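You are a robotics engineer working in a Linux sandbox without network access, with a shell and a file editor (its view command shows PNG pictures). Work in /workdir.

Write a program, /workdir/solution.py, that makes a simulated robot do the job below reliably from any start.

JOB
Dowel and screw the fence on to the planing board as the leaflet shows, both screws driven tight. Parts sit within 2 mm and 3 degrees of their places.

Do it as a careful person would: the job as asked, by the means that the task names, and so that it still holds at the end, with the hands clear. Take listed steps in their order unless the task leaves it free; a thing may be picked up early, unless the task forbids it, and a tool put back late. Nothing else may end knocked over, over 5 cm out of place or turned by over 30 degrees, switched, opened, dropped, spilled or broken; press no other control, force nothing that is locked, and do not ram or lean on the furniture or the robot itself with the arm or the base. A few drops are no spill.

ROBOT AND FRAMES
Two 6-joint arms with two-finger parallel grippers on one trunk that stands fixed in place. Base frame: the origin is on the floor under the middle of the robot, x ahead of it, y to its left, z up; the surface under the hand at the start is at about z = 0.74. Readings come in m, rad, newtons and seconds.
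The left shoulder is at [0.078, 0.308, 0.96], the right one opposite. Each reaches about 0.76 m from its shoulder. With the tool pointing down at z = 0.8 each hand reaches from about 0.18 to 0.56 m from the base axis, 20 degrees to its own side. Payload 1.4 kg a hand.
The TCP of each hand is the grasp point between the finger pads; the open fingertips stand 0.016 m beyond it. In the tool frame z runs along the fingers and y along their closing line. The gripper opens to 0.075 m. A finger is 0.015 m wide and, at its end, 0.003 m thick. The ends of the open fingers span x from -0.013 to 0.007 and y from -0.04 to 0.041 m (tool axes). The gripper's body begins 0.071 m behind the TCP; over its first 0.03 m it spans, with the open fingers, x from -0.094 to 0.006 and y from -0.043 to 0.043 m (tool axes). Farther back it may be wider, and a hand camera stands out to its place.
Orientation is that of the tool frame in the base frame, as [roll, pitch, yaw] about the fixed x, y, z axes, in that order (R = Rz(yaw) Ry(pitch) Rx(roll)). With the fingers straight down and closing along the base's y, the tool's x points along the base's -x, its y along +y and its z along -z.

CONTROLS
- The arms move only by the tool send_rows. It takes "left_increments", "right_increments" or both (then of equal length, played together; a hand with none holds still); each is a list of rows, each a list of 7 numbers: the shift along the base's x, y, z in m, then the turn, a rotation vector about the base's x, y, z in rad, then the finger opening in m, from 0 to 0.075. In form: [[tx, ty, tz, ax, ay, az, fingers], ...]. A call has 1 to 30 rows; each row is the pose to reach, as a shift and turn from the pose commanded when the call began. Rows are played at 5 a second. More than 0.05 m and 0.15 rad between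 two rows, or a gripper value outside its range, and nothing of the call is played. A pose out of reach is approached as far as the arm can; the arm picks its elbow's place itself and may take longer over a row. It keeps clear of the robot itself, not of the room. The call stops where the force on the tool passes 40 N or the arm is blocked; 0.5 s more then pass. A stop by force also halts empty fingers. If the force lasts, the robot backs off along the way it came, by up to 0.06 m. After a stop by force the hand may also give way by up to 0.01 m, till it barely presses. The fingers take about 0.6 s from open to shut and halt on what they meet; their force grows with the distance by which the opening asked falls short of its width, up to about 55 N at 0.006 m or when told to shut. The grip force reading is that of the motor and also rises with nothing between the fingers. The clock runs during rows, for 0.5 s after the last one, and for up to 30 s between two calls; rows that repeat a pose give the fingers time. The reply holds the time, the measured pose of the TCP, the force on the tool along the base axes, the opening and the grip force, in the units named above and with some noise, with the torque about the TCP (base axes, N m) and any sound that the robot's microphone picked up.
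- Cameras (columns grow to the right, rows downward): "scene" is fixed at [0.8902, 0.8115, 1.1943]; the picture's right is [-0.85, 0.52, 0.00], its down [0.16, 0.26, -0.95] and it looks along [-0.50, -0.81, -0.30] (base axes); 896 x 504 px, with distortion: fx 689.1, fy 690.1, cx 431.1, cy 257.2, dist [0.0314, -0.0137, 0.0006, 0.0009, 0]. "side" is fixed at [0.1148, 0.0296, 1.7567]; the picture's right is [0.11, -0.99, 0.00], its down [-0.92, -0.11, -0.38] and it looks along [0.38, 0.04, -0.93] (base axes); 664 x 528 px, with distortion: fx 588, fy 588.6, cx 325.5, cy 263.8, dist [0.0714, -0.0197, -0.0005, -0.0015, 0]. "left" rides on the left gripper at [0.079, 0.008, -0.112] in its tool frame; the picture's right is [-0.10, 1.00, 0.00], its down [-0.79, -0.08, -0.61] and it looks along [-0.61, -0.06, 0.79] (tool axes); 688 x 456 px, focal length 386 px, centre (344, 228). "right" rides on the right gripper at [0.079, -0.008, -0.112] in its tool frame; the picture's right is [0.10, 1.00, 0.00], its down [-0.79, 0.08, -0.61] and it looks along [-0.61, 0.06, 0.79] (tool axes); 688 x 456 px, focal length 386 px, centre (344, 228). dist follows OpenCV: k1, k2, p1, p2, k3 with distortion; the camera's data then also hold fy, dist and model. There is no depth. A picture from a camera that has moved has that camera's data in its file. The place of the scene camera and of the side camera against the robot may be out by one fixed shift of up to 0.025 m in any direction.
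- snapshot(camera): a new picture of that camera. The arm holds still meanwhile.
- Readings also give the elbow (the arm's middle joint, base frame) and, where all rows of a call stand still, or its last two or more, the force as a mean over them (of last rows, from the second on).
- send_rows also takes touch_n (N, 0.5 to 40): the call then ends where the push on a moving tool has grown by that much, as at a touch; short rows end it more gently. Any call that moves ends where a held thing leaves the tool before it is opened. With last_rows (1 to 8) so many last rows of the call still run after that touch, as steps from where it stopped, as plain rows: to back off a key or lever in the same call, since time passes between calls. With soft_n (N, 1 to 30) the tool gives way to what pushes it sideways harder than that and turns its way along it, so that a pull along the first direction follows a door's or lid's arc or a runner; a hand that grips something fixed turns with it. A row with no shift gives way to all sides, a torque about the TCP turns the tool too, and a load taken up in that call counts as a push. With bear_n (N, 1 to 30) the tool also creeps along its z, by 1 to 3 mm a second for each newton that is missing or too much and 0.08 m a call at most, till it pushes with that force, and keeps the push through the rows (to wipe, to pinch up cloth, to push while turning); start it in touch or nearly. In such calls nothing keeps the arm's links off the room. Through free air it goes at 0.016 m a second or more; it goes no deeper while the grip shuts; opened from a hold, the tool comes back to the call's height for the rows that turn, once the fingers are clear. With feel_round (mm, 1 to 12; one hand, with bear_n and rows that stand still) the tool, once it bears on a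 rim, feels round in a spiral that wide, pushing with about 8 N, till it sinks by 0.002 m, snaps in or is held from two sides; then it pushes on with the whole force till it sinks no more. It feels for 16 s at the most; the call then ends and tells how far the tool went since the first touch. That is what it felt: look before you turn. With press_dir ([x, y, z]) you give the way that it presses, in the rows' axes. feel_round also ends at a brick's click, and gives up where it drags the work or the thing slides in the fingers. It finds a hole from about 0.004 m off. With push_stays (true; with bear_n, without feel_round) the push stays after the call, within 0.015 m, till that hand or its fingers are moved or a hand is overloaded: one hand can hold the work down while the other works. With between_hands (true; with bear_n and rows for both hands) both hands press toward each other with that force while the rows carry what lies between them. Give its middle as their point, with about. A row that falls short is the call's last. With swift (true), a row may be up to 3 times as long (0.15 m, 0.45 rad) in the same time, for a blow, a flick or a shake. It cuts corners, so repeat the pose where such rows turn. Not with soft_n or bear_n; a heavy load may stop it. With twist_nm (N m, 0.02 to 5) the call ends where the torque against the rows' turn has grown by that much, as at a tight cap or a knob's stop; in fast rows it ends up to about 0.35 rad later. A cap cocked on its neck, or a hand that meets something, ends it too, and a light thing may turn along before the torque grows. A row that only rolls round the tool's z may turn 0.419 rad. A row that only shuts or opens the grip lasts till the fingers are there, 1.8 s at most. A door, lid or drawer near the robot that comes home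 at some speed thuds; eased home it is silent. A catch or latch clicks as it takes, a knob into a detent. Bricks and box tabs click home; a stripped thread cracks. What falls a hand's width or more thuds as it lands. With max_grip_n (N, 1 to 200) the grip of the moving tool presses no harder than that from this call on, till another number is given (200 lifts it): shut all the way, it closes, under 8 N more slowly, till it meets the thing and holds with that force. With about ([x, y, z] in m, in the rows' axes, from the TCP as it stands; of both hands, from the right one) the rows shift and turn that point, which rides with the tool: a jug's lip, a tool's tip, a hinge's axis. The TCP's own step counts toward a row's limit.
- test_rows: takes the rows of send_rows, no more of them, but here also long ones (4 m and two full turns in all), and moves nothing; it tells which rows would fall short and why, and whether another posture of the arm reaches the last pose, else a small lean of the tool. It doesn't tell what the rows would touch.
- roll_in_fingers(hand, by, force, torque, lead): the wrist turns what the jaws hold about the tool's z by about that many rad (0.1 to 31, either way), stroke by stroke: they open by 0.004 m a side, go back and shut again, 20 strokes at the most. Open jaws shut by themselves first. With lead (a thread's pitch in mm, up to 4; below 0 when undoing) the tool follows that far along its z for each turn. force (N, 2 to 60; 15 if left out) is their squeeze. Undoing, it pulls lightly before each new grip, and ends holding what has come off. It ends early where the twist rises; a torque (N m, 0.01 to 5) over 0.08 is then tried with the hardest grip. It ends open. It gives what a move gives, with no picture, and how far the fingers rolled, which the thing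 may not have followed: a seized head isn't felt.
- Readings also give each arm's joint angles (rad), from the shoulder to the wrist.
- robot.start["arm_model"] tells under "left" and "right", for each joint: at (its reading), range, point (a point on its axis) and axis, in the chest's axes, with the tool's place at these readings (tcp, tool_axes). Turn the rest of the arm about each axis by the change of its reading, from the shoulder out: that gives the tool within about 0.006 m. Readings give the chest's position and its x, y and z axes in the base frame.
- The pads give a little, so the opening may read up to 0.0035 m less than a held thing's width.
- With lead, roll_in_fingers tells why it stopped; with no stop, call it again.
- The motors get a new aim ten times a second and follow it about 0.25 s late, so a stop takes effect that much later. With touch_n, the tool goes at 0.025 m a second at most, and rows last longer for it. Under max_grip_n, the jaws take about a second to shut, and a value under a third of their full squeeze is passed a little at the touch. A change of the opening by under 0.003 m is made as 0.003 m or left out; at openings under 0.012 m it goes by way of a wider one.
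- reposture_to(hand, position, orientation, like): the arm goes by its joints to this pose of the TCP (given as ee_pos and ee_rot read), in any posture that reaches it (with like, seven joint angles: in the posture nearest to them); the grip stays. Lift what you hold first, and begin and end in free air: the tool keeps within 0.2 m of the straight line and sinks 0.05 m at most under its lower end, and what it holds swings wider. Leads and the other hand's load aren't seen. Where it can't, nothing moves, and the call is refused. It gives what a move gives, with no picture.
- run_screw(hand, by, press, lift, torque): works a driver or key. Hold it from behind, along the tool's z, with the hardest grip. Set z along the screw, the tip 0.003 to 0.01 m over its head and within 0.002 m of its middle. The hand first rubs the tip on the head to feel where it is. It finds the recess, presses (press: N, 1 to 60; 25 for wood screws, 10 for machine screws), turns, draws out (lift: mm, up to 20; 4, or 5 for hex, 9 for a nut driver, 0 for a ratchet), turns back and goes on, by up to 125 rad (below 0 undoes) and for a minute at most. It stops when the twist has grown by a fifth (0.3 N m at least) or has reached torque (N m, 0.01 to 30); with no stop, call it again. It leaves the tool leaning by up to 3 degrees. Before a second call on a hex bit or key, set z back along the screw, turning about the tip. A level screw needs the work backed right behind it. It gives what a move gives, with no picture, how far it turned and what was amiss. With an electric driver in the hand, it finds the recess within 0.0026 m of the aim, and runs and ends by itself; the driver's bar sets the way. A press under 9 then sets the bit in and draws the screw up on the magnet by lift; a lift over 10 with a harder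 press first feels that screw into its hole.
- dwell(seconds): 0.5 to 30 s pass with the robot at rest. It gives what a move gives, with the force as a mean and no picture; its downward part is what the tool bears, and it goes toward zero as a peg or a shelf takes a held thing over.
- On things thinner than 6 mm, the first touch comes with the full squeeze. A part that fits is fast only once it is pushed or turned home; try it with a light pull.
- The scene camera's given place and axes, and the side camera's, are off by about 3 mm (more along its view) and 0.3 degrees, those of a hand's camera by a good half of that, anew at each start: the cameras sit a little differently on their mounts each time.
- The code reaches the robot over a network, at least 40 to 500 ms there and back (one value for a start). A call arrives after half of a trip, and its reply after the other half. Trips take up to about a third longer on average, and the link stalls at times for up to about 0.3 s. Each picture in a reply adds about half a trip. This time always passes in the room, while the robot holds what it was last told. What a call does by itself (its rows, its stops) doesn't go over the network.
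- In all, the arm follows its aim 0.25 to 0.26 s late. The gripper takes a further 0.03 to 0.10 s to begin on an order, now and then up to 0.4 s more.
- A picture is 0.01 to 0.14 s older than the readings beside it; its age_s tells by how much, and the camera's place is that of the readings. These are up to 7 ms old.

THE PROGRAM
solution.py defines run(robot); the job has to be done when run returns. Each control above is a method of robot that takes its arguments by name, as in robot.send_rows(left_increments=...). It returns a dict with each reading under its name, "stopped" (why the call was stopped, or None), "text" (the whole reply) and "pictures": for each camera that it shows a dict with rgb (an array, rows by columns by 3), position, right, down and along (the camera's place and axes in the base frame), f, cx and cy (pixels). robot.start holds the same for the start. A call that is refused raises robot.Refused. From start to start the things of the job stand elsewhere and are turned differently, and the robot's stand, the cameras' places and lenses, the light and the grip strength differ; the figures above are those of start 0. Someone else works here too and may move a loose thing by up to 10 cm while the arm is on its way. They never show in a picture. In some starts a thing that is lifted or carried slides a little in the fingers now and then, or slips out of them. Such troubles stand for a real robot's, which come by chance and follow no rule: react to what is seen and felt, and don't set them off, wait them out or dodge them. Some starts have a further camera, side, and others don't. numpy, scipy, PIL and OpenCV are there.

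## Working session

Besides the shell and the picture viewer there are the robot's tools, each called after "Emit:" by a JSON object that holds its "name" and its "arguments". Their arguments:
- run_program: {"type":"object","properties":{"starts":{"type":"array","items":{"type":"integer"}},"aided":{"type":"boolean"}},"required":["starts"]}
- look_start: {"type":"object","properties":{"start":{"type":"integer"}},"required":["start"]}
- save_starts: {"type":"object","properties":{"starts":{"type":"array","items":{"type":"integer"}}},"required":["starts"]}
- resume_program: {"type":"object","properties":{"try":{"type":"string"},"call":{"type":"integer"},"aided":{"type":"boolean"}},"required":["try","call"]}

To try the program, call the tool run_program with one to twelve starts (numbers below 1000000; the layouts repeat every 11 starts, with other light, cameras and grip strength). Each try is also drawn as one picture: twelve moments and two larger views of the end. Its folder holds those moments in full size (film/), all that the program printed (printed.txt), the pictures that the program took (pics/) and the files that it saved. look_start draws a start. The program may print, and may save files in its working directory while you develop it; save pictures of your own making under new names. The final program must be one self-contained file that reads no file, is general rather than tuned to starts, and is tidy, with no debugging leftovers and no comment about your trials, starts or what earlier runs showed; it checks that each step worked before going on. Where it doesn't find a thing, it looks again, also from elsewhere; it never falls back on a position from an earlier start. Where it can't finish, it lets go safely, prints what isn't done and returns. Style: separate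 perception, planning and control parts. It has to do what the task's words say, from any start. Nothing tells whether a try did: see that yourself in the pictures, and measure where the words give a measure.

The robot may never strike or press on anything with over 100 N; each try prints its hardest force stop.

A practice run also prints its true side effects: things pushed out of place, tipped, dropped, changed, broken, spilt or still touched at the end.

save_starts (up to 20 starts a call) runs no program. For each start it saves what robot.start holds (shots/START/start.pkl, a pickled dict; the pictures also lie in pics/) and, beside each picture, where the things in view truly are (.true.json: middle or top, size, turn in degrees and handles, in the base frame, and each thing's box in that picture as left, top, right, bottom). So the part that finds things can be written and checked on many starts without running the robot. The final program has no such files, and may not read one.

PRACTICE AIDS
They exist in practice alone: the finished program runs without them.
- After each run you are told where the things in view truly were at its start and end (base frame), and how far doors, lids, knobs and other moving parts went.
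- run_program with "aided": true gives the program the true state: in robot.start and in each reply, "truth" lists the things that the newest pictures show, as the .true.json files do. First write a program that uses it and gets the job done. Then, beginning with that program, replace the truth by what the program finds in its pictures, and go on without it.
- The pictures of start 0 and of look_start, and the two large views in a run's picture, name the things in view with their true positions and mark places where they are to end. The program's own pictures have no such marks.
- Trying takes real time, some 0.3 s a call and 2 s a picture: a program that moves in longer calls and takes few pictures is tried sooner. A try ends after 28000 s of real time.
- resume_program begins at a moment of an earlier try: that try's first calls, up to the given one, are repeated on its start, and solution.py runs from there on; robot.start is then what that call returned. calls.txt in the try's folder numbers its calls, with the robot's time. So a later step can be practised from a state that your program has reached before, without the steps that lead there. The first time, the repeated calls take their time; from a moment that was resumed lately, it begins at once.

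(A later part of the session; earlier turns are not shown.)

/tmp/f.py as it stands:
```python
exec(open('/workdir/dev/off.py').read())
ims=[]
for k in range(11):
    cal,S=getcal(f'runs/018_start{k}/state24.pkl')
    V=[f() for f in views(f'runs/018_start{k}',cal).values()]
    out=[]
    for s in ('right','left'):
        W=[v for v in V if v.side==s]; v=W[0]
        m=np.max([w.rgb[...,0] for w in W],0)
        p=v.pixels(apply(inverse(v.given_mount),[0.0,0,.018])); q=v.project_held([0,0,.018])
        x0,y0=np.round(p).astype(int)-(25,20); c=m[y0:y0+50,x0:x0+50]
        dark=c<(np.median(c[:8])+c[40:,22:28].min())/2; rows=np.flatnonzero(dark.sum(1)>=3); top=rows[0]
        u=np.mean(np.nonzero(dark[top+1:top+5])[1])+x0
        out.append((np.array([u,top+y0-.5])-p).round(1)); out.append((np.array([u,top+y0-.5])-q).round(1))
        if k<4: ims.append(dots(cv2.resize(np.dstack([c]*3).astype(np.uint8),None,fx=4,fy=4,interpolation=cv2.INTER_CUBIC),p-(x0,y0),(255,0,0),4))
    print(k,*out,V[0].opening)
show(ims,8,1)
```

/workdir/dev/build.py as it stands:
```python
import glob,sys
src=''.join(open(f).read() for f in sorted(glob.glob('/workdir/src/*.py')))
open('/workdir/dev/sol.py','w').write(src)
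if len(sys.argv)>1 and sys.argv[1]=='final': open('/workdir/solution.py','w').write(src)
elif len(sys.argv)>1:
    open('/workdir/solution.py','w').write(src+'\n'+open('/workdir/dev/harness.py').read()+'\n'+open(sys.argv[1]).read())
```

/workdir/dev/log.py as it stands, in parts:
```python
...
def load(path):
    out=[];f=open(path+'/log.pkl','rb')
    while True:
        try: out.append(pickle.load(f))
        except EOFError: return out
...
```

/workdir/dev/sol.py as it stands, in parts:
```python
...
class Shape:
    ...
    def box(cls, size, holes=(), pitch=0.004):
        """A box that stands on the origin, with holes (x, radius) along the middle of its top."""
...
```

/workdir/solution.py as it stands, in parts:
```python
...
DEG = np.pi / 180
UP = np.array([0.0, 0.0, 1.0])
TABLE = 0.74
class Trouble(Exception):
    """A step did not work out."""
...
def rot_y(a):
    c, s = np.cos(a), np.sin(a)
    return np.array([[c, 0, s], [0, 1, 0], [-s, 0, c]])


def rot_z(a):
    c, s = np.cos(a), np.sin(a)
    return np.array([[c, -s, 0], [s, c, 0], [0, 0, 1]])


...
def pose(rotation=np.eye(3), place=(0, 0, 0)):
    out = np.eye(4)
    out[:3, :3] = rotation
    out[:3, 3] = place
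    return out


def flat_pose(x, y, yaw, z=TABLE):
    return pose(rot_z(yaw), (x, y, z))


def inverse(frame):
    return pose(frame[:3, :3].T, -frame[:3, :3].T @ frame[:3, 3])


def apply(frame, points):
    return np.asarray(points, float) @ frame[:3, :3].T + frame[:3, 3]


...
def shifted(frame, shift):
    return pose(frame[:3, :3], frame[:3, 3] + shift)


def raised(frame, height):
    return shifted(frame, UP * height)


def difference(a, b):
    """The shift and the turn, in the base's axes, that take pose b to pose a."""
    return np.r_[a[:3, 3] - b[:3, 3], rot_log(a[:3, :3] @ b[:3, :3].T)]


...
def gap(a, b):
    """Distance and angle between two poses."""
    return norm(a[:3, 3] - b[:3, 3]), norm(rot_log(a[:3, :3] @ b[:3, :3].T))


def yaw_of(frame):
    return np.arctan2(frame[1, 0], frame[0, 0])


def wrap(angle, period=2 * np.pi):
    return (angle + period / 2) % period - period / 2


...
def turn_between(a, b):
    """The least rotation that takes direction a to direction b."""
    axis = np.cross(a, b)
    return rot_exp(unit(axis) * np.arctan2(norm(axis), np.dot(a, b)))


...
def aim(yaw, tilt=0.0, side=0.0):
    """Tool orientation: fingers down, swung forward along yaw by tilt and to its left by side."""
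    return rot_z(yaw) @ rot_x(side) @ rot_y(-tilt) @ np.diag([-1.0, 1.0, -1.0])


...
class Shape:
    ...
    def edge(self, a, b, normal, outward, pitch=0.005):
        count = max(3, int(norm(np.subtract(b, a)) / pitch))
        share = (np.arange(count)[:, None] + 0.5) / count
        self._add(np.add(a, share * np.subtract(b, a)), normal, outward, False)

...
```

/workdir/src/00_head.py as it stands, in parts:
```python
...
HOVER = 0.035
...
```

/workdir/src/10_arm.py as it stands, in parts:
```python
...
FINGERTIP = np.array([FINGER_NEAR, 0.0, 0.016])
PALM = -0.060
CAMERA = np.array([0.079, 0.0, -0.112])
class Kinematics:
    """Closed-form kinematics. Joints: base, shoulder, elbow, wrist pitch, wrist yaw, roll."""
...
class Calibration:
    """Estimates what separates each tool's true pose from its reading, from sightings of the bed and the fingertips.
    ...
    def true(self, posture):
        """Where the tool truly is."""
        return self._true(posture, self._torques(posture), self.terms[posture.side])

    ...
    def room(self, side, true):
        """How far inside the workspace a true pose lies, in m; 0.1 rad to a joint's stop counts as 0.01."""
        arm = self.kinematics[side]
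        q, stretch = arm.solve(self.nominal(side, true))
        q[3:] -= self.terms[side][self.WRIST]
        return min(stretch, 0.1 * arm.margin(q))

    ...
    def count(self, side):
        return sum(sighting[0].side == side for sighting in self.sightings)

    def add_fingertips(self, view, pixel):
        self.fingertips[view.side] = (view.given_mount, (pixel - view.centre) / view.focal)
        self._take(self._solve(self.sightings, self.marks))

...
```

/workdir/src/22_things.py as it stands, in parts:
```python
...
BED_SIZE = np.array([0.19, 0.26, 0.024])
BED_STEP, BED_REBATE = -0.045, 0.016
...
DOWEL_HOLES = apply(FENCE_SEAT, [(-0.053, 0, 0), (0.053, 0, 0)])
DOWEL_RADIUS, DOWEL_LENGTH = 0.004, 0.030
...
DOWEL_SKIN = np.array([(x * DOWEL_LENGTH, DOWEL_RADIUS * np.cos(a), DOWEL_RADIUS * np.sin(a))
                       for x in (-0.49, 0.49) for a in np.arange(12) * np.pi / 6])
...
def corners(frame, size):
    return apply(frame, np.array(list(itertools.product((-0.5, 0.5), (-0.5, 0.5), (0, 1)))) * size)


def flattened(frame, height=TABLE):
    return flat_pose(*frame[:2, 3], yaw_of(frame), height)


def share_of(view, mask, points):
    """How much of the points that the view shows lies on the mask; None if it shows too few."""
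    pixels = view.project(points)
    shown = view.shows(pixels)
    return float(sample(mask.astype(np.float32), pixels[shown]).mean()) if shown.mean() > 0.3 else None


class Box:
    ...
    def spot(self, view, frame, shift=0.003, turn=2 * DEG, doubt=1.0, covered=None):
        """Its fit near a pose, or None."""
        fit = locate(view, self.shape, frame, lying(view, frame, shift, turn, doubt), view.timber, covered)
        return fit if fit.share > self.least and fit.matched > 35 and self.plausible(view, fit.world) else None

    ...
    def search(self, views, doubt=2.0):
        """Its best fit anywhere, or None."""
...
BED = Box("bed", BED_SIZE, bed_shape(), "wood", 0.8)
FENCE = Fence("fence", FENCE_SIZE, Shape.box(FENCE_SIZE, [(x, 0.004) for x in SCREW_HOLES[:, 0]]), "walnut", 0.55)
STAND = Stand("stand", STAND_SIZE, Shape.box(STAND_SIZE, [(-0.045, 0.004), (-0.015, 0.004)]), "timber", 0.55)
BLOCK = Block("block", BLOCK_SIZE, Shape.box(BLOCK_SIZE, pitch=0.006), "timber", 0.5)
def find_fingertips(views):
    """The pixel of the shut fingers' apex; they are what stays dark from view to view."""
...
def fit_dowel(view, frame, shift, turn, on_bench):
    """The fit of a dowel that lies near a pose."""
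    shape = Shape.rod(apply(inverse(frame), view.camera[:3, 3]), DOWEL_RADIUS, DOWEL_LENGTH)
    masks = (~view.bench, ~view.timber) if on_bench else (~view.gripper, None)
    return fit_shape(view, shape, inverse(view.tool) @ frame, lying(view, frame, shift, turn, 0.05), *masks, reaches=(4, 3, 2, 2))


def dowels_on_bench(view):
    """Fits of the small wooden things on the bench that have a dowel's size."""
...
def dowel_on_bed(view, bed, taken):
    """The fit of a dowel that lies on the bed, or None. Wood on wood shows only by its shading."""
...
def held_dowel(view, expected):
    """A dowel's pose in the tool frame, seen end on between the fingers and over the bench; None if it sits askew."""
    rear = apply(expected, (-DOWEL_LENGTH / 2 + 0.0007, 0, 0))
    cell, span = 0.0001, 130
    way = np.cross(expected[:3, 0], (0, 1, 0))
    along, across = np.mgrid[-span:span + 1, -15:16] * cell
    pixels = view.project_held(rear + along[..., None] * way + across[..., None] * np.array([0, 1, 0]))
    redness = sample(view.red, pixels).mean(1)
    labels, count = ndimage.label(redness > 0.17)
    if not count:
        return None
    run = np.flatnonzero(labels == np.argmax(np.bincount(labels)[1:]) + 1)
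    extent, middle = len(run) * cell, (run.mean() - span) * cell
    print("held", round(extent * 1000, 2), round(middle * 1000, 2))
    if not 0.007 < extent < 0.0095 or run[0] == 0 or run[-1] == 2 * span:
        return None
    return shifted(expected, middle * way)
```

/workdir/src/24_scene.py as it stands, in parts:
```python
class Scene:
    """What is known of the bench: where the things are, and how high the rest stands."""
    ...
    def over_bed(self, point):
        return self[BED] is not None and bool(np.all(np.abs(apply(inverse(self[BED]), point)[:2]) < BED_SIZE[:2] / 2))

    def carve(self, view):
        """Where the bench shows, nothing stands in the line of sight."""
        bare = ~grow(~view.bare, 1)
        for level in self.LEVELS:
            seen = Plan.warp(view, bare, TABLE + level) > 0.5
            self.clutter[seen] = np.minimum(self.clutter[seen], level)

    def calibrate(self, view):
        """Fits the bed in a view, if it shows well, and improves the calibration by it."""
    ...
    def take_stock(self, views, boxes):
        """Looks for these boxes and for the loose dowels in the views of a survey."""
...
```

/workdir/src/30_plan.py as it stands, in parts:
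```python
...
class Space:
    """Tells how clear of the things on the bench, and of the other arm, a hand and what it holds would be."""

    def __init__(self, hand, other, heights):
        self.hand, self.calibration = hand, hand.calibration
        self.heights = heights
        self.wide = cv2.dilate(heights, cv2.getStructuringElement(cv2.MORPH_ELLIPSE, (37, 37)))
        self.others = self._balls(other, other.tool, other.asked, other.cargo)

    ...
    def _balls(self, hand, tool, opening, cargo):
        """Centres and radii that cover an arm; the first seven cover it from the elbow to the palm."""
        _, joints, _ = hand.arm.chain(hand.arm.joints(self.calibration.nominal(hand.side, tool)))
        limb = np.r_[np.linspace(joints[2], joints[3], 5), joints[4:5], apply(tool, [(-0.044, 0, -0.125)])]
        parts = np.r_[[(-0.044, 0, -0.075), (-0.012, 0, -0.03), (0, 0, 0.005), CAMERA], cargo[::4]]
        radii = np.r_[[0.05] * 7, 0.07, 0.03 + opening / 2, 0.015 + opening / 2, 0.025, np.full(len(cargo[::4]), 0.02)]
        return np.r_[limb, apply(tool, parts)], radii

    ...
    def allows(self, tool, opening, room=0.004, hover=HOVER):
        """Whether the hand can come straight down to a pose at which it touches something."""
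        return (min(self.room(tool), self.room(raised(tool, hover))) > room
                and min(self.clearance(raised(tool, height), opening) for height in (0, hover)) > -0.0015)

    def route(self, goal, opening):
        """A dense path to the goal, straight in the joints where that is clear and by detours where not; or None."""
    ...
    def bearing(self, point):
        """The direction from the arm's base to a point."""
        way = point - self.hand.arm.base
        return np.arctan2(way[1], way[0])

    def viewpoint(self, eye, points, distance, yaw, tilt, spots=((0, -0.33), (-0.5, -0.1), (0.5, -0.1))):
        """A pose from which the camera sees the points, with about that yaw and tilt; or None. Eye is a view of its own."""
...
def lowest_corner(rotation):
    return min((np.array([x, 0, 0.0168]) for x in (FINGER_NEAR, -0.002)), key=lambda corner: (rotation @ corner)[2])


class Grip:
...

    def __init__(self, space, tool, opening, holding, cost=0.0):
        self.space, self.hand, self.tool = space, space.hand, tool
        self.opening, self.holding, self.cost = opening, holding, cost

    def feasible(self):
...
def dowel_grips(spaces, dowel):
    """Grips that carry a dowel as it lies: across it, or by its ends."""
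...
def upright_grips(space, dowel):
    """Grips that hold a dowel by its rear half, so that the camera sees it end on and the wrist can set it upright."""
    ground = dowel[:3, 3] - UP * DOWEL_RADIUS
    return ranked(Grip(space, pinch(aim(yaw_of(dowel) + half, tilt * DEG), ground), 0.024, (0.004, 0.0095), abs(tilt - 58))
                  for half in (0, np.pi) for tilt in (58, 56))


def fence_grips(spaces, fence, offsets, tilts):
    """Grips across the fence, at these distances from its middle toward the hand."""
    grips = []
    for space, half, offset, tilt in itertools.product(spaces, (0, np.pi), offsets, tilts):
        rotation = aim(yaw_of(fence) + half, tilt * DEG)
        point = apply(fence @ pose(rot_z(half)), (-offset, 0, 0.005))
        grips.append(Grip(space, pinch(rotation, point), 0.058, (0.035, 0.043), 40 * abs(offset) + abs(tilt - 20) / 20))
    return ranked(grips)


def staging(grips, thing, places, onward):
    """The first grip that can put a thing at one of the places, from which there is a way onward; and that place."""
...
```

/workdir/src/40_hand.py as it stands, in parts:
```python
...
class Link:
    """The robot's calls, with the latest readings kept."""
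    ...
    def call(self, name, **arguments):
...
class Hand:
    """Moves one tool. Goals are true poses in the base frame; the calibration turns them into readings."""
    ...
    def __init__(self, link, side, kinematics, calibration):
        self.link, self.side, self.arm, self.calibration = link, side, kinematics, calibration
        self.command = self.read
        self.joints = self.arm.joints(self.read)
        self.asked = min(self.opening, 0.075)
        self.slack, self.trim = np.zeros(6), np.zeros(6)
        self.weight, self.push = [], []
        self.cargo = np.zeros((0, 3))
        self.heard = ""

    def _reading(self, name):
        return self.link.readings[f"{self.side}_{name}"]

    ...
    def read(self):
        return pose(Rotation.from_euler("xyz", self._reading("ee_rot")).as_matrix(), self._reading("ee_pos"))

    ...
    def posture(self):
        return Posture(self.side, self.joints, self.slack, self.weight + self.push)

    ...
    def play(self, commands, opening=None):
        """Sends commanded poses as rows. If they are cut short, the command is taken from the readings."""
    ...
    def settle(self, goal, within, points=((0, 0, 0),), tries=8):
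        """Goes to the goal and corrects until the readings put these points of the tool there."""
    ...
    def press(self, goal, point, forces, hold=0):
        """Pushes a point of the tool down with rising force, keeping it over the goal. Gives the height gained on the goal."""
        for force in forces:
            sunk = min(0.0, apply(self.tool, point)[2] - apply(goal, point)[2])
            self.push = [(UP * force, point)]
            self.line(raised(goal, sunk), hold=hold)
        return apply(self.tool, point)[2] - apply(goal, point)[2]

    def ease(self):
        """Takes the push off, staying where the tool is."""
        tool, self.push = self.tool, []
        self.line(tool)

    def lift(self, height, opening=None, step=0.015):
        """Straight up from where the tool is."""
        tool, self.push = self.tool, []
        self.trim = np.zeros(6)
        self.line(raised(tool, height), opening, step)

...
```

```bash
cd /workdir; for f in e5 e6 e7 e8; do echo "## $f"; cat dev/$f.py; done; cat /tmp/g.py; ls runs; python3 - <<'E'
import json
for t in json.load(open('/workdir/shots/0/pics/000_side.true.json'))['things']: print({k:v for k,v in t.items() if k!='box'})
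E
```

```text
## e5
def run(robot):
    rec,link,cal,H,X=setup(robot,'/workdir/runs/012_start0/state89.pkl'); h=H['right']; l=H['left']; tip=X['tip']; W=(np.array([0,0,-3.2]),np.zeros(3)); h.loads=[W]
    R0=rot_z(-35*DEG)@h.tool[:3,:3]
    def at(p): return pose(R0,np.array(p)-R0@tip)
    P=apply(cal.mark(0),PILOT_HOLES[0]); print(P)
    jmove(h,raised(h.tool,.02)); jmove(h,at(P+[0,0,.06])); jmove(l,viewpose(l,P+[0,0,.02],-60,45,0,.22,(-.6,0,.8)))
    g=at(P+[0,0,.042]); h.line(g); h.settle(g,.0005,tip)
    T=tr(link,['shaft','wood screw'],'scene'); l.look()
    s=min([t for t in T if 'wood screw' in t['name']],key=lambda t:t['centre'][1]); sh=[t for t in T if 'shaft' in t['name']][0]
    tip=apply(inverse(h.tool),np.array(s['centre'])-.018*np.array(sh['axis'])); X['tip2']=tip
    g=at(P+[0,0,.004]); h.line(g); h.settle(g,.0005,tip); l.look(); tr(link,['shaft','wood screw'],'scene')
    checkpoint(rec,link,cal,H,X)
    for z in (.001,-.002):
        g=at(P+[0,0,z]); h.line(g,step=.003); print(z,mm(apply(h.tool,tip))); l.look()
    for F in (3,6,9,12,16,20,20,25):
        h.loads=[W,(UP*F,tip)]; g=at([*P[:2],apply(h.tool,tip)[2]-.001]); h.line(g,step=.02); print(F,mm(apply(h.tool,tip)),dg(difference(h.tool,g)[3:]),h.force,h._reading('moment'),link.readings['clock'],extra(h.reply)); l.look(); tr(link,['shaft','wood screw','bed'],'scene')
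    h.loads=[W]; h.line(g)
    h.line(raised(g,.03)); l.look(); tr(link,['shaft','wood screw','bed'],'scene')
## e6
def run(robot):
    rec,link,cal,H,X=setup(robot,'/workdir/runs/016_start0/state94.pkl'); h=H['right']; l=H['left']; B=cal.mark(0); by=yaw_of(B)
    g=X['g']; D=X['dowel']; v,f=see_bed(h,cal); P=apply(h.tool@f.in_tool,DOWEL_HOLES[1]); print(v.project_held(apply(D,[[-.015,0,0],[.015,0,0]])),v.project(P), mm(cal.terms['right'][10:13]))
    rear=apply(inverse(v.mount),apply(D,[-.015,0,0])); rear[:2]=(np.array([348.7,177.8])-v.centre)/v.focal*rear[2]; rear=apply(v.mount,rear); print(mm(rear),mm(apply(D,[-.015,0,0])))
    tip=rear+.03*D[:3,0]; g=pose(g[:3,:3],P-g[:3,:3]@tip)
    h.line(raised(g,.006)); h.settle(raised(g,.004),.0005,tip); h.look()
    for F in (0,2,4,7,10,14,18):
        h.loads=[(UP*F,tip)]; h.line(raised(g,min(0,apply(h.tool,tip)[2]-P[2]))); print(F,mm(apply(h.tool,tip)-P),h.force,mm(h.opening),extra(h.reply)); h.look(); tr(link,['dowel'],'scene')
    h.loads=[]; g=h.tool; h.line(g); h.grip(.02); h.line(raised(g,.05)); h.look(); tr(link,['dowel'],'scene'); X['P']=P
    checkpoint(rec,link,cal,H,X)
## e7
def run(robot):
    rec,link,cal,H,_=setup(robot); h=H['right']; l=H['left']
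    jmove(l,pose(aim(0,5*DEG),[.30,.38,.99]),0.0)
    jmove(h,pose(aim(15*DEG,-8*DEG),[.33,-.18,.99]),0.0); v=h.look()
    fits=[locate(v,BED,c@pose(rot_z(t)),lying(v,c,.008,3*DEG,4),v.wood) for c in search_box([v],lambda v:v.wood,BED_SIZE,2) for t in (0,np.pi)]
    print([(f.matched,f.expected) for f in fits]); f=max(fits,key=lambda f:f.matched*f.share)
    cal.add(v,cal.new_mark(f.world),f); c=raised(cal.mark(0),.024)[:3,3]
    def see(h,g):
        jmove(h,g); v=h.look(); n=sum(s[0]==h.side for s in cal.sightings)
        f=locate(v,BED,cal.mark(0),lying(v,cal.mark(0),.001,.2*DEG,8 if n==0 else 3),v.wood); print(h.side[0],f.matched,f.expected,round(f.scatter,2),end=' | ')
        if f.share>.6 and f.matched>50: cal.add(v,0,f)
    see(h,pose(aim(-20*DEG,8*DEG),[.32,-.24,.99]))
    see(h,viewpose(h,c+[0,.05,0],55,-10,10,.30))
    see(h,viewpose(h,c+[-.04,0,0],105,-25,0,.26))
    see(h,viewpose(h,c+[.08,.08,0],25,15,0,.30))
    see(h,viewpose(h,c+[-.06,0,0],5,30,-5,.22))
    jmove(h,pose(aim(0,10*DEG),[.30,-.38,.99]))
    see(l,pose(aim(-35*DEG,-5*DEG),[.34,.13,.99]))
    see(l,viewpose(l,c,-65,20,0,.3))
    see(l,viewpose(l,c+[.1,.12,0],-20,10,-12,.3))
    see(l,pose(aim(-80*DEG,-15*DEG),[.46,.12,.93]))
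    see(l,pose(aim(0,-5*DEG),[.42,.15,.96]))
    print(cal.marks[0]); checkpoint(rec,link,cal,H)
## e8
def run(robot):
    rec,link,cal,H,X=setup(robot,'/workdir/runs/019_start0/state145.pkl'); h=H['right']; l=H['left']; B=cal.mark(0); by=yaw_of(B)
    g=X['g']; P=X['P']; tip=X['tip']
    g=raised(g,-.010+.009); h.line(raised(g,.01)); h.settle(g,.0006,tip); h.look(); print(h.grip(0.0)); g=h.tool
    for F in (0,5,10,14,18,22,26,30):
        h.loads=[(UP*F,tip*.6)]; h.line(raised(g,min(0,h.tool[2,3]-g[2,3]))); print(F,mm(h.tool[:3,3]-g[:3,3]),h.force,mm(h.opening),extra(h.reply)); tr(link,['dowel'],'scene')
    h.look(); h.loads=[]; g=h.tool; h.line(g); h.grip(.02); h.line(raised(g,.05)); h.look(); tr(link,['dowel'],'scene')
    checkpoint(rec,link,cal,H,X)
exec(open('/workdir/dev/off.py').read())
import time
for k in eval(sys.argv[1]):
    run=f'runs/018_start{k}'; L=load(run); S=L[0][2]; T=layout(k)
    cal=Calibration({s:Kinematics(S['arm_model'][s],S['chest position']) for s in ('left','right')})
    d=T['electric cross screwdriver'][0]; T['tool block']=[dict(centre=[d['centre'][0]+.043,d['centre'][1]+.001],yaw=0)]
    V=[f() for f in views(run,cal).values()]; bed=None; t0=time.time(); out=[]
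    for s in ('left','right'):
        W=[v for v in V if v.side==s]; p=find_fingertips(W)
        if p is not None: cal.add_fingertips(W[0],p)
        else: print('no tips')
    for v in [V[i] for i in (0,1,2,3,4,5,7,8,9,10,6)]:
        v.update(); d=8 if cal.count(v.side)==0 else 3
        f=(BED.spot(v,bed,.001,.2*DEG,d) if bed is not None else None) or BED.search([v],d)
        if f: bed=cal.add_bed(v,f); out.append(f'{f.share:.2f}/{cal.misfit:.0f}'+'*'*(len(cal.marks)-1))
        else: out.append('-')
    print(k,*out,round(time.time()-t0,1))
    pickle.dump(cal,open(f'/tmp/cal{k}.pkl','wb'))
    for v in V: v.update()
    def err(F,t,off=0,per=180): return np.r_[mm(F[:2,3]-t['centre'][:2]),round(wrap(yaw_of(F)/DEG-t['yaw']-off,per),1)]
    t0=time.time(); out=['bed',err(bed,T['rebated birch bed'][0],-90)]
    for B,n in ((FENCE,'walnut fence'),(BLOCK,'tool block')):
        f=B.search(V); out+=[B.name,None if f is None else err(f.world,T[n][0],per=360 if B is BLOCK else 180),f and round(f.share,2)]
    f=STAND.search(V); out+=['stand',f and mm(apply(f.world,STAND_HEADS).mean(0)[:2]-np.mean([s['centre'][:2] for s in T['wood screw']],0)),f and round(f.share,2)]
    print('  ',*out,round(time.time()-t0,1))
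    D={}
    for i,v in enumerate(V):
        for f in dowels_on_bench(v):
            j=min(range(len(T['wooden dowel'])),key=lambda j:norm(f.world[:3,3]-T['wooden dowel'][j]['centre'])); D.setdefault(j,[]).append(f'{i}:'+','.join('%.0f'%x for x in err(f.world,T['wooden dowel'][j],-90)))
    for j in D: print('   dowel',j,*D[j])
002_start0
003_start13
003_start6
003_start9
004_start0
005_start0
006_start0
007_start0
008_start0
009_start0
010_start0
011_start0
012_start0
013_start0
014_start0
015_start0
016_start0
017_start0
018_start0
018_start1
018_start10
018_start2
018_start3
018_start4
018_start5
018_start6
018_start7
018_start8
018_start9
019_start0
020_start0
{'name': 'rebated birch bed', 'centre': [0.449, -0.182, 0.752], 'size': [0.26, 0.19, 0.024], 'yaw': 95.0, 'tilt': 180, 'foot_top_z': [0.74, 0.764]}
{'name': 'walnut fence', 'centre': [0.638, 0.02, 0.751], 'size': [0.14, 0.04, 0.022], 'yaw': -179.0, 'tilt': 0, 'foot_top_z': [0.74, 0.762]}
{'name': 'wooden dowel', 'centre': [0.609, -0.084, 0.744], 'size': [0.008, 0.008, 0.03], 'yaw': 139.0, 'tilt': 90, 'foot_top_z': [0.74, 0.748]}
{'name': 'wooden dowel', 'centre': [0.605, 0.083, 0.744], 'size': [0.008, 0.008, 0.03], 'yaw': 42.0, 'tilt': 90, 'foot_top_z': [0.74, 0.748]}
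{'name': 'wood screw', 'centre': [0.443, 0.083, 0.763], 'size': [0.008, 0.008, 0.036], 'yaw': 11.0, 'tilt': 2, 'foot_top_z': [0.745, 0.781]}
{'name': 'wood screw', 'centre': [0.473, 0.088, 0.763], 'size': [0.008, 0.008, 0.036], 'yaw': 11.0, 'tilt': 2, 'foot_top_z': [0.745, 0.781]}
{'name': 'walnut peg', 'centre': [0.405, 0.321, 0.765], 'size': [0.008, 0.008, 0.041], 'yaw': 90.0, 'tilt': 0, 'foot_top_z': [0.745, 0.786]}
{'name': 'walnut peg', 'centre': [0.405, 0.289, 0.765], 'size': [0.008, 0.008, 0.041], 'yaw': 90.0, 'tilt': 0, 'foot_top_z': [0.745, 0.786]}
{'name': 'walnut peg', 'centre': [0.405, 0.257, 0.765], 'size': [0.008, 0.008, 0.041], 'yaw': 90.0, 'tilt': 0, 'foot_top_z': [0.745, 0.786]}
{'name': 'peg block', 'centre': [0.405, 0.273, 0.751], 'size': [0.136, 0.04, 0.022], 'yaw': -90.0, 'tilt': 0, 'foot_top_z': [0.74, 0.762]}
{'name': 'electric cross screwdriver', 'centre': [0.567, -0.371, 0.899], 'size': [0.042, 0.042, 0.134], 'yaw': 0.0, 'tilt': 0, 'foot_top_z': [0.832, 0.966]}
{'name': 'walnut peg', 'centre': [0.405, 0.225, 0.765], 'size': [0.008, 0.008, 0.041], 'yaw': 90.0, 'tilt': 0, 'foot_top_z': [0.745, 0.786]}
{'name': 'way bar (green end pushed in: it drives in; red: o', 'centre': [0.567, -0.376, 0.848], 'moves': 'slides', 'axis': [0.0, -1.0, -0.01], 'now': 0.005, 'shut_open': [-0.005, 0.005]}
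{'name': 'electric cross screwdriver shaft', 'centre': [0.567, -0.37, 0.795], 'moves': 'turns', 'axis': [0.0, -0.01, 1.0], 'pivot': [0.568, -0.37, 0.746], 'now': 0.0, 'shut_open': [0.0, 360.0]}
{'name': 'cross screwdriver', 'centre': [0.651, -0.37, 0.841], 'size': [0.032, 0.028, 0.19], 'yaw': 0.0, 'tilt': 1, 'foot_top_z': [0.746, 0.936]}
{'name': 'tool block', 'centre': [0.61, -0.37, 0.775], 'size': [0.19, 0.07, 0.07], 'yaw': 0.0, 'tilt': 0, 'foot_top_z': [0.74, 0.81]}
```

View /workdir/start0/pics/000_side.png

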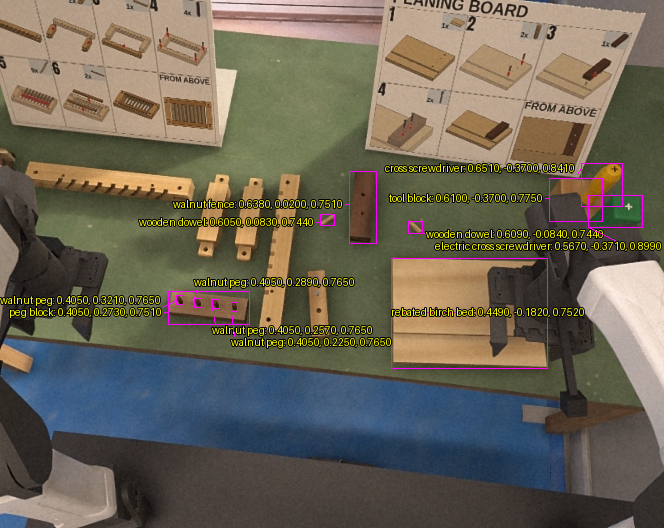

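View /workdir/start0/pics/000_scene.png

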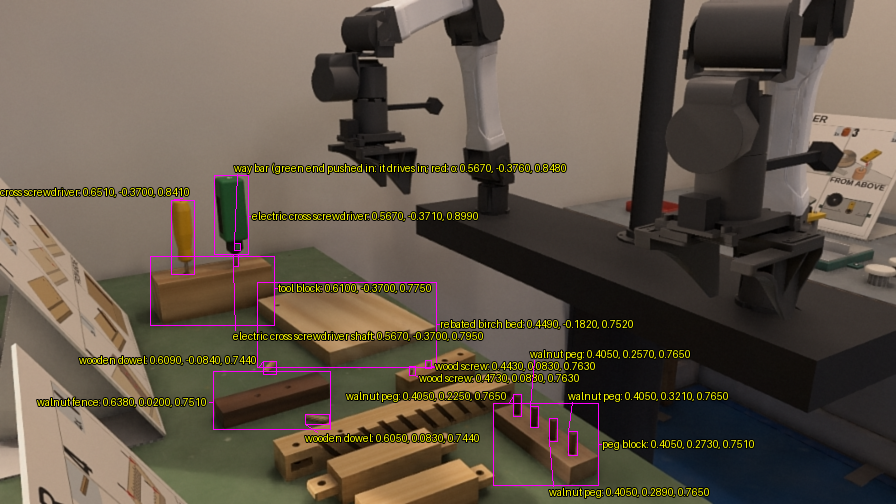

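```bash
cd /workdir; cat > src/45_crew.py <<'E'


# =============================================================================
# Control: both arms at the bench
# =============================================================================

def patch(near, far, right, left, height=TABLE):
    """Points spread over a rectangle."""
    return np.array(list(itertools.product(np.linspace(near, far, 4), np.linspace(right, left, 4), [height])))


class Crew:
    """Moves that keep clear of things; looking for things, taking them and putting them down."""

    BENCH = {"right": ((0.33, 0.62, -0.32, 0.10), (0.58, 0.80, -0.25, 0.12)),
             "left": ((0.33, 0.60, -0.05, 0.30), (0.55, 0.82, -0.10, 0.30))}

    def __init__(self, robot):
        self.link = Link(robot)
        arms = {side: Kinematics(robot.start["arm_model"][side], robot.start["chest position"]) for side in ("left", "right")}
        self.calibration = Calibration(arms)
        self.left, self.right = (Hand(self.link, side, arms[side], self.calibration) for side in arms)
        self.scene = Scene(self.calibration)
        self.eyes = {}

    def other(self, hand):
        return self.right if hand is self.left else self.left

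    def space(self, hand, without=None):
        return Space(hand, self.scene.heights(without), self.other(hand))

    def spaces(self, without=None):
        """The room that each hand has while the other is parked."""
        heights = self.scene.heights(without)
        return [Space(hand, heights) for hand in (self.right, self.left)]

    def move(self, hand, goal, opening=None, without=None):
        path = self.space(hand, without).route(goal, hand.asked if opening is None else opening)
        if path is None:
            raise Trouble(f"the {hand.side} arm has no clear way")
        hand.follow(path, opening)

    def park(self, hand):
        x, y, _ = hand.arm.base
        goal = pose(aim(0, 8 * DEG), (x + 0.24, y + 0.08 * np.sign(y), TABLE + 0.25))
        if gap(hand.tool, goal)[0] > 0.04:
            self.move(hand, goal)

    def look_at(self, hand, points, distance, turn=0.0, tilt=0.0):
        """A view of the points, with about that turn from the arm's own direction; None if the arm can't get one."""
        self.park(self.other(hand))
        space = self.space(hand)
        goal = space.viewpoint(self.eyes[hand.side], points, distance, space.bearing(np.mean(points, 0)) + turn, tilt)
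        path = None if goal is None else space.route(goal, 0)
        if path is None:
            return None
        hand.follow(path, 0)
        return hand.look()

    def first_survey(self):
        """Finds the bed, calibrates both arms on it, and takes stock of the bench."""
        scene, views = self.scene, []

        def look(hand, points, distance, turn=0, tilt=0):
            view = self.look_at(hand, points, distance, turn * DEG, tilt * DEG)
            if view:
                scene.calibrate(view)
                views.append(view)

        for hand in (self.left, self.right):
            hand.grip(0)
            self.eyes[hand.side] = hand.look()
        near, far = (patch(*area) for area in self.BENCH["right"])
        for hand, turn in ((self.right, 0), (self.right, 40), (self.right, -40), (self.left, 0)):
            if scene[BED] is None:
                look(hand, near, 0.4, turn, -10)
        if scene[BED] is None:
            raise Trouble("the bed is not to be seen")
        look(self.right, patch(0.52, 0.72, -0.5, -0.2, TABLE + 0.1), 0.45, 0, 10)
        scene.take_stock(views, [BLOCK])
        look(self.right, far, 0.35, 0, 10)
        for turn, tilt in ((90, -30), (0, 30), (-90, -25)):
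            look(self.right, scene.bed_points(), 0.25, turn, tilt)
        for turn, tilt in ((10, -5), (-20, 35)):
            look(self.left, scene.bed_points(), 0.32, turn, tilt)
        near, far = (patch(*area) for area in self.BENCH["left"])
        for points, turn, tilt in ((near, -60, -20), (near, 30, -15), (far, 0, 0), (far, -35, 10)):
            look(self.left, points, 0.33, turn, tilt)
        for side in self.eyes:
            own = [view for view in views if view.side == side]
            pixel = find_fingertips(own) if len(own) > 2 else None
            if pixel is not None:
                self.calibration.add_fingertips(own[0], pixel)
        scene.frames[BED.name] = flat_pose(*self.calibration.marks[-1])
        scene.take_stock(views, [FENCE, STAND, BLOCK])

    def survey(self, boxes, turn=0.0):
        """Looks the bench over again."""
        views = []
        for hand in (self.left, self.right):
            views += [self.look_at(hand, patch(*area), 0.36, turn, 0) for area in self.BENCH[hand.side][::-1]]
        self.scene.take_stock([view for view in views if view], [BED, *boxes])

    def sight(self, hand, box, distance=0.28, tilt=-10 * DEG):
        """Looks at a box from above, if need be from several sides; gives the view and the box's fit."""
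        for turn, farther in ((0, 1), (50 * DEG, 1.3), (-50 * DEG, 1.3)):
            view = self.look_at(hand, corners(self.scene[box], box.size), distance * farther, turn, tilt)
            fit = view and (box.spot(view, self.scene[box]) or box.search([view]))
            if fit:
                self.scene.place(box, fit.world)
                return view, fit
        raise Trouble(f"the {box.name} is not to be seen")

    def hover(self, grip, without):
        """Brings the open hand over a grip and gives its view from there."""
        self.park(self.other(grip.hand))
        self.move(grip.hand, raised(grip.tool, HOVER), grip.opening, without)
        return grip.hand.look()

    @staticmethod
    def land(hand, tool, point, within=0.001):
        """Comes down lightly on a point of the tool. Gives the height at which it met something, over the pose's."""
        hand.settle(raised(tool, 0.014), 0.003, [point])
        hand.settle(raised(tool, 0.005), within, [point])
        return hand.press(tool, point, [2])

    def take(self, grip, thing, skin):
        """Comes down from the hover, shuts on a thing and lifts it. Gives the thing's pose in the tool frame."""
        hand, corner = grip.hand, lowest_corner(grip.tool[:3, :3])
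        if grip.grounded:
            height = self.land(hand, grip.tool, corner)
        else:
            hand.settle(raised(grip.tool, 0.014), 0.003, [corner])
            hand.settle(grip.tool, 0.001, [corner])
            height = 0.0
        held = centred(inverse(hand.tool) @ raised(thing, height))
        width = hand.grip(0) if height < 0.006 else 0
        note("take", hand.side, "height", mm(height), "width", mm(width))
        if not grip.holding[0] < width < grip.holding[1]:
            hand.grip(grip.opening)
            hand.lift(HOVER)
            raise Trouble("the grip missed")
        hand.cargo, hand.held = apply(held, skin), held
        hand.lift(HOVER)

    def put(self, hand, place, opening):
        """Sets the held thing down at a place and lets go of it."""
        tool = place @ inverse(hand.held)
        self.move(hand, raised(tool, HOVER))
        height = self.land(hand, tool, hand.held[:3, 3], 0.002)
        note("put", mm(height))
        self.release(hand, opening)

    @staticmethod
    def release(hand, opening):
        hand.cargo, hand.held, hand.weight = np.zeros((0, 3)), None, []
        hand.play([hand.command] * 2, min(opening, hand.opening + 0.006))
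        hand.grip(opening)
        hand.lift(HOVER)
E
cat > src/50_job.py <<'E'


# =============================================================================
# The job
# =============================================================================

def pecks(pitch):
    """Offsets at which to try a hole: the middle twice, then two rings."""
    rings = [(radius * pitch, angle) for radius, count in ((1, 6), (2, 10)) for angle in np.arange(count) * 2 * np.pi / count]
    return [np.zeros(3)] * 2 + [radius * np.array([np.cos(angle), np.sin(angle), 0]) for radius, angle in rings]


class Dowelling:
    """Leaflet step 2. A dowel is laid on the bed, where the right hand has room to take it by one end."""

    def __init__(self, crew):
        self.crew, self.scene, self.hand = crew, crew.scene, crew.right

    def fit(self, hole):
        if hole not in self.scene.filled:
            dowel = self._on_bed() or self._fetch()
            self._take_upright(dowel)
            self._insert(hole)
        self._press_home(hole)

    def _on_bed(self):
        """A dowel that lies on the bed, seen anew."""
        if not any(self.scene.over_bed(dowel[:3, 3]) for dowel in self.scene.dowels):
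            return None
        return self._see_on_bed()

    def _see_on_bed(self):
        for tilt in (-20, 0):
            view, bed = self.crew.sight(self.hand, BED, 0.22, tilt * DEG)
            dowel = self.scene.sight_dowel_on_bed(view, bed)
            if dowel is not None:
                return [dowel]
        raise Trouble("the dowel is not on the bed")

    def _fetch(self):
        crew, scene = self.crew, self.scene
        for dowel in sorted(scene.dowels, key=lambda dowel: dowel[0, 3]):
            spaces = crew.spaces(dowel)
            grip, place = staging(dowel_grips(spaces, dowel), dowel, dowel_places(scene[BED]),
                                  lambda place: any(upright_grips(spaces[0], place)))
            if grip:
                break
        else:
            raise Trouble("no dowel is to be had")
        note("dowel", mm(dowel[:3, 3]), grip.hand.side, "cost", round(grip.cost, 2))
        seen = scene.sight_dowel(crew.hover(grip, dowel), dowel)
        note("seen", mm(seen[:3, 3] - dowel[:3, 3]), dg(wrap(yaw_of(seen) - yaw_of(dowel))))
        grip.follow(dowel, seen)
        crew.take(grip, seen, DOWEL_SKIN)
        scene.forget_dowel(seen)
        crew.put(grip.hand, place, grip.opening)
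        scene.dowels.append(place)
        return self._see_on_bed()

    def _take_upright(self, dowel):
        dowel = dowel[0]
        grip = next(upright_grips(self.crew.spaces(dowel)[0], dowel), None)
        if grip is None:
            raise Trouble("the dowel lies badly")
        self.crew.move(self.hand, raised(grip.tool, HOVER), grip.opening, dowel)
        forward = dowel[:3, 0] @ grip.tool[:3, 2] > 0
        self.crew.take(grip, dowel if forward else dowel @ pose(rot_z(np.pi)), DOWEL_SKIN)
        self.scene.forget_dowel(dowel)

    def _insert(self, hole):
        crew, scene, hand = self.crew, self.scene, self.hand
        mouth = apply(scene[BED], DOWEL_HOLES[hole])
        goal = upright_over(crew.spaces()[0], hand.held, mouth)
        crew.move(hand, raised(goal, 0.025))
        hand.settle(raised(goal, 0.012), 0.002)
        for attempt, offset in enumerate(pecks(0.0012)):
            if attempt < 2:
                view = hand.look()
                held = held_dowel(view, hand.held)
                if held is None:
                    raise Trouble("the dowel sits askew in the fingers")
                bed = scene.sight_bed(view)
                mouth, tip = apply(bed, DOWEL_HOLES[hole]), apply(held, (DOWEL_LENGTH / 2, 0, 0))
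                rotation = turn_between(goal[:3, :3] @ held[:3, 0], -bed[:3, 2]) @ goal[:3, :3]
                goal = pose(rotation, mouth - rotation @ tip)
            target = shifted(goal, offset)
            hand.settle(raised(target, 0.004), 0.0005, [tip])
            sunk = [hand.press(target, tip, [force]) for force in (1, 3, 6, 10, 15)]
            note("peck", attempt, mm(sunk))
            if sunk[-1] < -0.0055:
                hand.ease()
                crew.release(hand, 0.026)
                scene.filled.append(hole)
                return
            hand.lift(0.01)
        raise Trouble("the dowel doesn't go into its hole")

    def _press_home(self, hole):
        crew, scene, hand = self.crew, self.scene, self.hand
        top = DOWEL_HOLES[hole] + UP * DOWEL_LENGTH / 2
        goal = fingertips_on(crew.spaces()[0], apply(scene[BED], top))
        crew.move(hand, raised(goal, 0.025), 0)
        goal = shifted(goal, apply(scene.sight_bed(hand.look()), top) - apply(goal, FINGER_END))
        hand.settle(raised(goal, 0.011), 0.0007, [FINGER_END])
        heights = [hand.press(goal, FINGER_END, [force]) for force in (3, 10, 18, 25, 30, 34)]
        note("home", mm(heights), mm(apply(hand.tool, FINGER_END) - apply(goal, FINGER_END)), hand._reading("ft_force"))
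        hand.lift(HOVER)
E
python3 - <<'E'
import re
def sub(f,a,b,n=1):
    s=open(f).read(); assert s.count(a)>=1,(f,a); open(f,'w').write(s.replace(a,b) if n==0 else s.replace(a,b,n))
f='src/30_plan.py'
sub(f,'''    def __init__(self, hand, other, heights):''','''    def __init__(self, hand, heights, other=None):''')
sub(f,'''self.others = self._balls(other, other.tool, other.asked, other.cargo)''','''self.others = self._balls(other, other.tool, other.asked, other.cargo) if other else (np.zeros((1, 3)), np.zeros(1))''')
sub(f,'''    def __init__(self, space, tool, opening, holding, cost=0.0):
        self.space, self.hand, self.tool = space, space.hand, tool
        self.opening, self.holding, self.cost = opening, holding, cost
''','''    def __init__(self, space, tool, opening, holding, cost=0.0, grounded=True):
        self.space, self.hand, self.tool = space, space.hand, tool
        self.opening, self.holding, self.cost, self.grounded = opening, holding, cost, grounded

    def follow(self, before, after):
        """Moves the grip along with its thing."""
        self.tool = after @ inverse(before) @ self.tool
        if gap(before, after)[0] > 0.015 or self.space.room(self.tool) < -0.004:
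            raise Trouble("a thing is no longer where it was")
''')
sub(f,'''def fence_grips(''','''def centred(held):
    """A long thing's pose in the tool frame once the fingers have squared it up."""
    axis = int(abs(held[1, 1]) < abs(held[1, 0]))
    across = held[:3, 1 - axis]
    return pose(turn_between(across, np.array([0, np.sign(across[1]), 0])) @ held[:3, :3], held[:3, 3] * (1, 0, 1))


def dowel_places(bed):
    """Places on the bed from which a dowel can be taken with the camera hanging over the bed's near edge."""
    return [bed @ flat_pose(-0.005, y, turn * DEG, BED_SIZE[2] + DOWEL_RADIUS)
            for turn in (0, 15, -15, 30, -30) for y in (0.03, 0.06, 0.0, 0.09)]


def roomiest(space, tools, opening, hover):
    """Of the poses that are allowed, the one farthest inside the workspace."""
    rooms = [min(space.room(tool), space.room(raised(tool, hover))) for tool in tools]
    for index in np.argsort(rooms)[::-1]:
        if space.allows(raised(tools[index], 0.003), opening, 0.004, hover):
            return tools[index]
    raise Trouble(f"the {space.hand.side} hand can't get there")


def upright_over(space, held, mouth):
    """The tool's pose with the held dowel upright and its end on a point."""
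    standing = [pose(rot_z(yaw) @ rot_y(np.pi / 2), mouth + UP * DOWEL_LENGTH / 2) for yaw in np.arange(0, 360, 5) * DEG]
    return roomiest(space, [frame @ inverse(held) for frame in standing], 0.026, 0.025)


def fingertips_on(space, point):
    """The tool's pose with the shut fingers' end on a point, as upright as the arm can be."""
    for tilt in np.arange(0, 50, 5) * DEG:
        rotation = aim(space.bearing(point), tilt)
        tool = pose(rotation, point - rotation @ FINGER_END)
        if space.allows(raised(tool, 0.006), 0, 0.015, 0.025):
            return tool
    raise Trouble(f"the {space.hand.side} hand can't get there")


def fence_grips(''')
sub(f,'''0.058, (0.035, 0.043), 40 * abs(offset) + abs(tilt - 20) / 20))''','''0.058, (0.035, 0.043), 40 * abs(offset) + abs(tilt - 20) / 20, False))''')
sub('src/10_arm.py','PALM = -0.060','FINGER_END = np.array([0.004, 0.0, 0.0175])\nPALM = -0.060')
sub('src/40_hand.py','''        self.cargo = np.zeros((0, 3))
''','''        self.held, self.cargo = None, np.zeros((0, 3))
''')
f='src/24_scene.py'
sub(f,'''    def carve(self, view):''','''    def bed_points(self):
        """Points over the bed and over the strip before it."""
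        grid = np.mgrid[-0.8:0.5:4j, -0.5:0.5:4j, 1:1:1j].reshape(3, -1).T
        return apply(self[BED], grid * BED_SIZE)

    def sight_bed(self, view, covered=None):
        """The bed's pose as a near view shows it."""
        fit = BED.spot(view, self[BED], covered=covered)
        if fit is None:
            raise Trouble("the bed is no longer where it was")
        note("bed", fit.matched, fit.expected, mm(fit.world[:3, 3] - self[BED][:3, 3]), dg(difference(fit.world, self[BED])[3:]))
        self.place(BED, fit.world)
        return fit.world

    def forget_dowel(self, dowel):
        self.dowels = [other for other in self.dowels if other is not dowel]

    def sight_dowel(self, view, dowel):
        """A loose dowel's pose as a near view shows it."""
        fits = [fit for fit in dowels_on_bench(view) if gap(fit.world, dowel)[0] < 0.015]
        fit = fits[0] if fits else fit_dowel(view, dowel, 0.003, 5 * DEG, not self.over_bed(dowel[:3, 3]))
        if fit.share < 0.4:
            if (share_of(view, view.bench, apply(dowel, DOWEL_SKIN / 2)) or 0) > 0.5:
                raise Trouble("the dowel is no longer where it was")
            return dowel
        seen = flat_pose(*fit.world[:2, 3], yaw_of(dowel) + wrap(yaw_of(fit.world) - yaw_of(dowel), np.pi), dowel[2, 3])
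        self.forget_dowel(dowel)
        self.dowels.append(seen)
        return seen

    def sight_dowel_on_bed(self, view, bed):
        """The pose of a dowel that lies on the bed, from a view and the bed's fit in it; or None."""
        self.dowels = [other for other in self.dowels if not self.over_bed(other[:3, 3])]
        fit = dowel_on_bed(view, bed.world, DOWEL_HOLES)
        if fit is None:
            return None
        local = inverse(bed.world) @ fit.world
        level = BED_REBATE if local[0, 3] < BED_STEP else BED_SIZE[2]
        self.dowels.append(self[BED] @ flattened(local, level + DOWEL_RADIUS))
        note("on bed", mm(local[:3, 3]), dg(yaw_of(local)), round(fit.share, 2))
        return self.dowels[-1]

    def carve(self, view):''')
sub('src/22_things.py','''    print("held", round(extent * 1000, 2), round(middle * 1000, 2))''','''    note("held", mm(extent), mm(middle))''')
E
cat > dev/harness.py <<'E'
import pickle,time,os,traceback,io
np.set_printoptions(precision=4,suppress=True,linewidth=170)
class Rec:
    def __init__(s,robot,base=0): s.r=robot; s.start=robot.start; s.Refused=robot.Refused; s.n=base; s.f=open('log.pkl','wb'); s.put('start',{},robot.start)
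    def put(s,n,a,rep):
        r={k:v for k,v in rep.items() if k!='pictures'}
        r['pictures']={c:{**p,'rgb':cv2.imencode('.png',p['rgb'],[cv2.IMWRITE_PNG_COMPRESSION,1])[1]} for c,p in rep.get('pictures',{}).items()}
        r['n']=s.n; pickle.dump((n,a,r),s.f); s.f.flush()
    def __getattr__(s,n):
        def f(**a):
            rep=getattr(s.r,n)(**a); s.n+=1; s.put(n,a,rep); return rep
        return f
REC=[None]; NOTES=[None]
def extra(rep): return [l for l in rep['text'].split('\n') if not l.startswith(('left_','right_','chest','clock','right joints','left joints'))]
def mm(v,n=1): return np.round(np.asarray(v)*1000,n)
def dg(v,n=2): return np.round(np.asarray(v)/DEG,n)
def note(*a):
    if NOTES[0] is None: NOTES[0]=open('notes.txt','w')
    print(REC[0].n if REC[0] else '',*a,file=NOTES[0],flush=True)
class _P(pickle.Pickler):
    def persistent_id(s,o):
        if isinstance(o,Rec): return ('rec','')
        if isinstance(o,type) and globals().get(o.__name__) is o: return ('g',o.__name__)
        if isinstance(o,Box): return ('g',o.name.upper())
class _U(pickle.Unpickler):
    def persistent_load(s,p): return REC[0] if p[0]=='rec' else globals()[p[1]]
_look=Hand.look
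def _logged(self):
    v=_look(self)
    with open('views.pkl','ab') as f: pickle.dump(dict(n=REC[0].n,side=v.side,read=self.read,posture=v.posture.__dict__,opening=v.opening,terms={k:t.copy() for k,t in self.calibration.terms.items()},held=self.held),f)
    return v
Hand.look=_logged
def checkpoint(job,tag):
    eyes=job.crew.eyes
    for v in eyes.values():
        for k in list(v.__dict__):
            if k in ('linear','red','blue','light'): del v.__dict__[k]
    job.crew.link.readings.pop('pictures',None)
    with open(f'{tag}.pkl','wb') as f: _P(f).dump((REC[0].n,job))
    note('CHECKPOINT',tag)
def restore(robot,path):
    REC[0]=Rec(robot); n,job=_U(open(path,'rb')).load(); REC[0].n=n; return job
def start(robot):
    REC[0]=Rec(robot); return REC[0]
def tr(link,names,cam='side'):
    T=link.call('snapshot',camera=cam)['truth']
    note('  T',' | '.join(f"{t['name'][-6:]} {t.get('pivot',t['centre'])} y{t.get('yaw',t.get('now'))} t{t.get('tilt',t.get('axis'))}" for t in T if any(n in t['name'] for n in names)))
    return T
def st(h,tag=''):
    note(tag,'tcp',mm(h.tool[:3,3]),'F',h._reading('ft_force'),'M',np.array(h._reading('moment')),'w',mm(h.opening),h._reading('grasp_force'),extra(h.link.readings))
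def guarded(f):
    def run(robot):
        try: f(robot)
        except Exception as e: note(traceback.format_exc()[-900:]); print('FAILED',repr(e))
    return run
E
cat > dev/e9.py <<'E'
class J: pass
@guarded
def run(robot):
    job=J(); job.crew=crew=Crew(start(robot)); S=crew.scene
    crew.first_survey()
    note('clock',crew.link.readings['clock'],'sightings',len(crew.calibration.sightings),'misfit',round(crew.calibration.misfit),len(crew.calibration.marks))
    for k,f in S.frames.items(): note(k,mm(f[:2,3]),dg(yaw_of(f)))
    for f in S.dowels: note('dowel',mm(f[:2,3]),dg(yaw_of(f)))
    checkpoint(job,'survey')
    D=Dowelling(crew)
    for hole in (0,1):
        D.fit(hole); checkpoint(job,f'dowel{hole}')
E
python3 dev/build.py dev/e9.py; python3 -c "import ast;ast.parse(open('/workdir/solution.py').read())"
```

```text
(no output)
```

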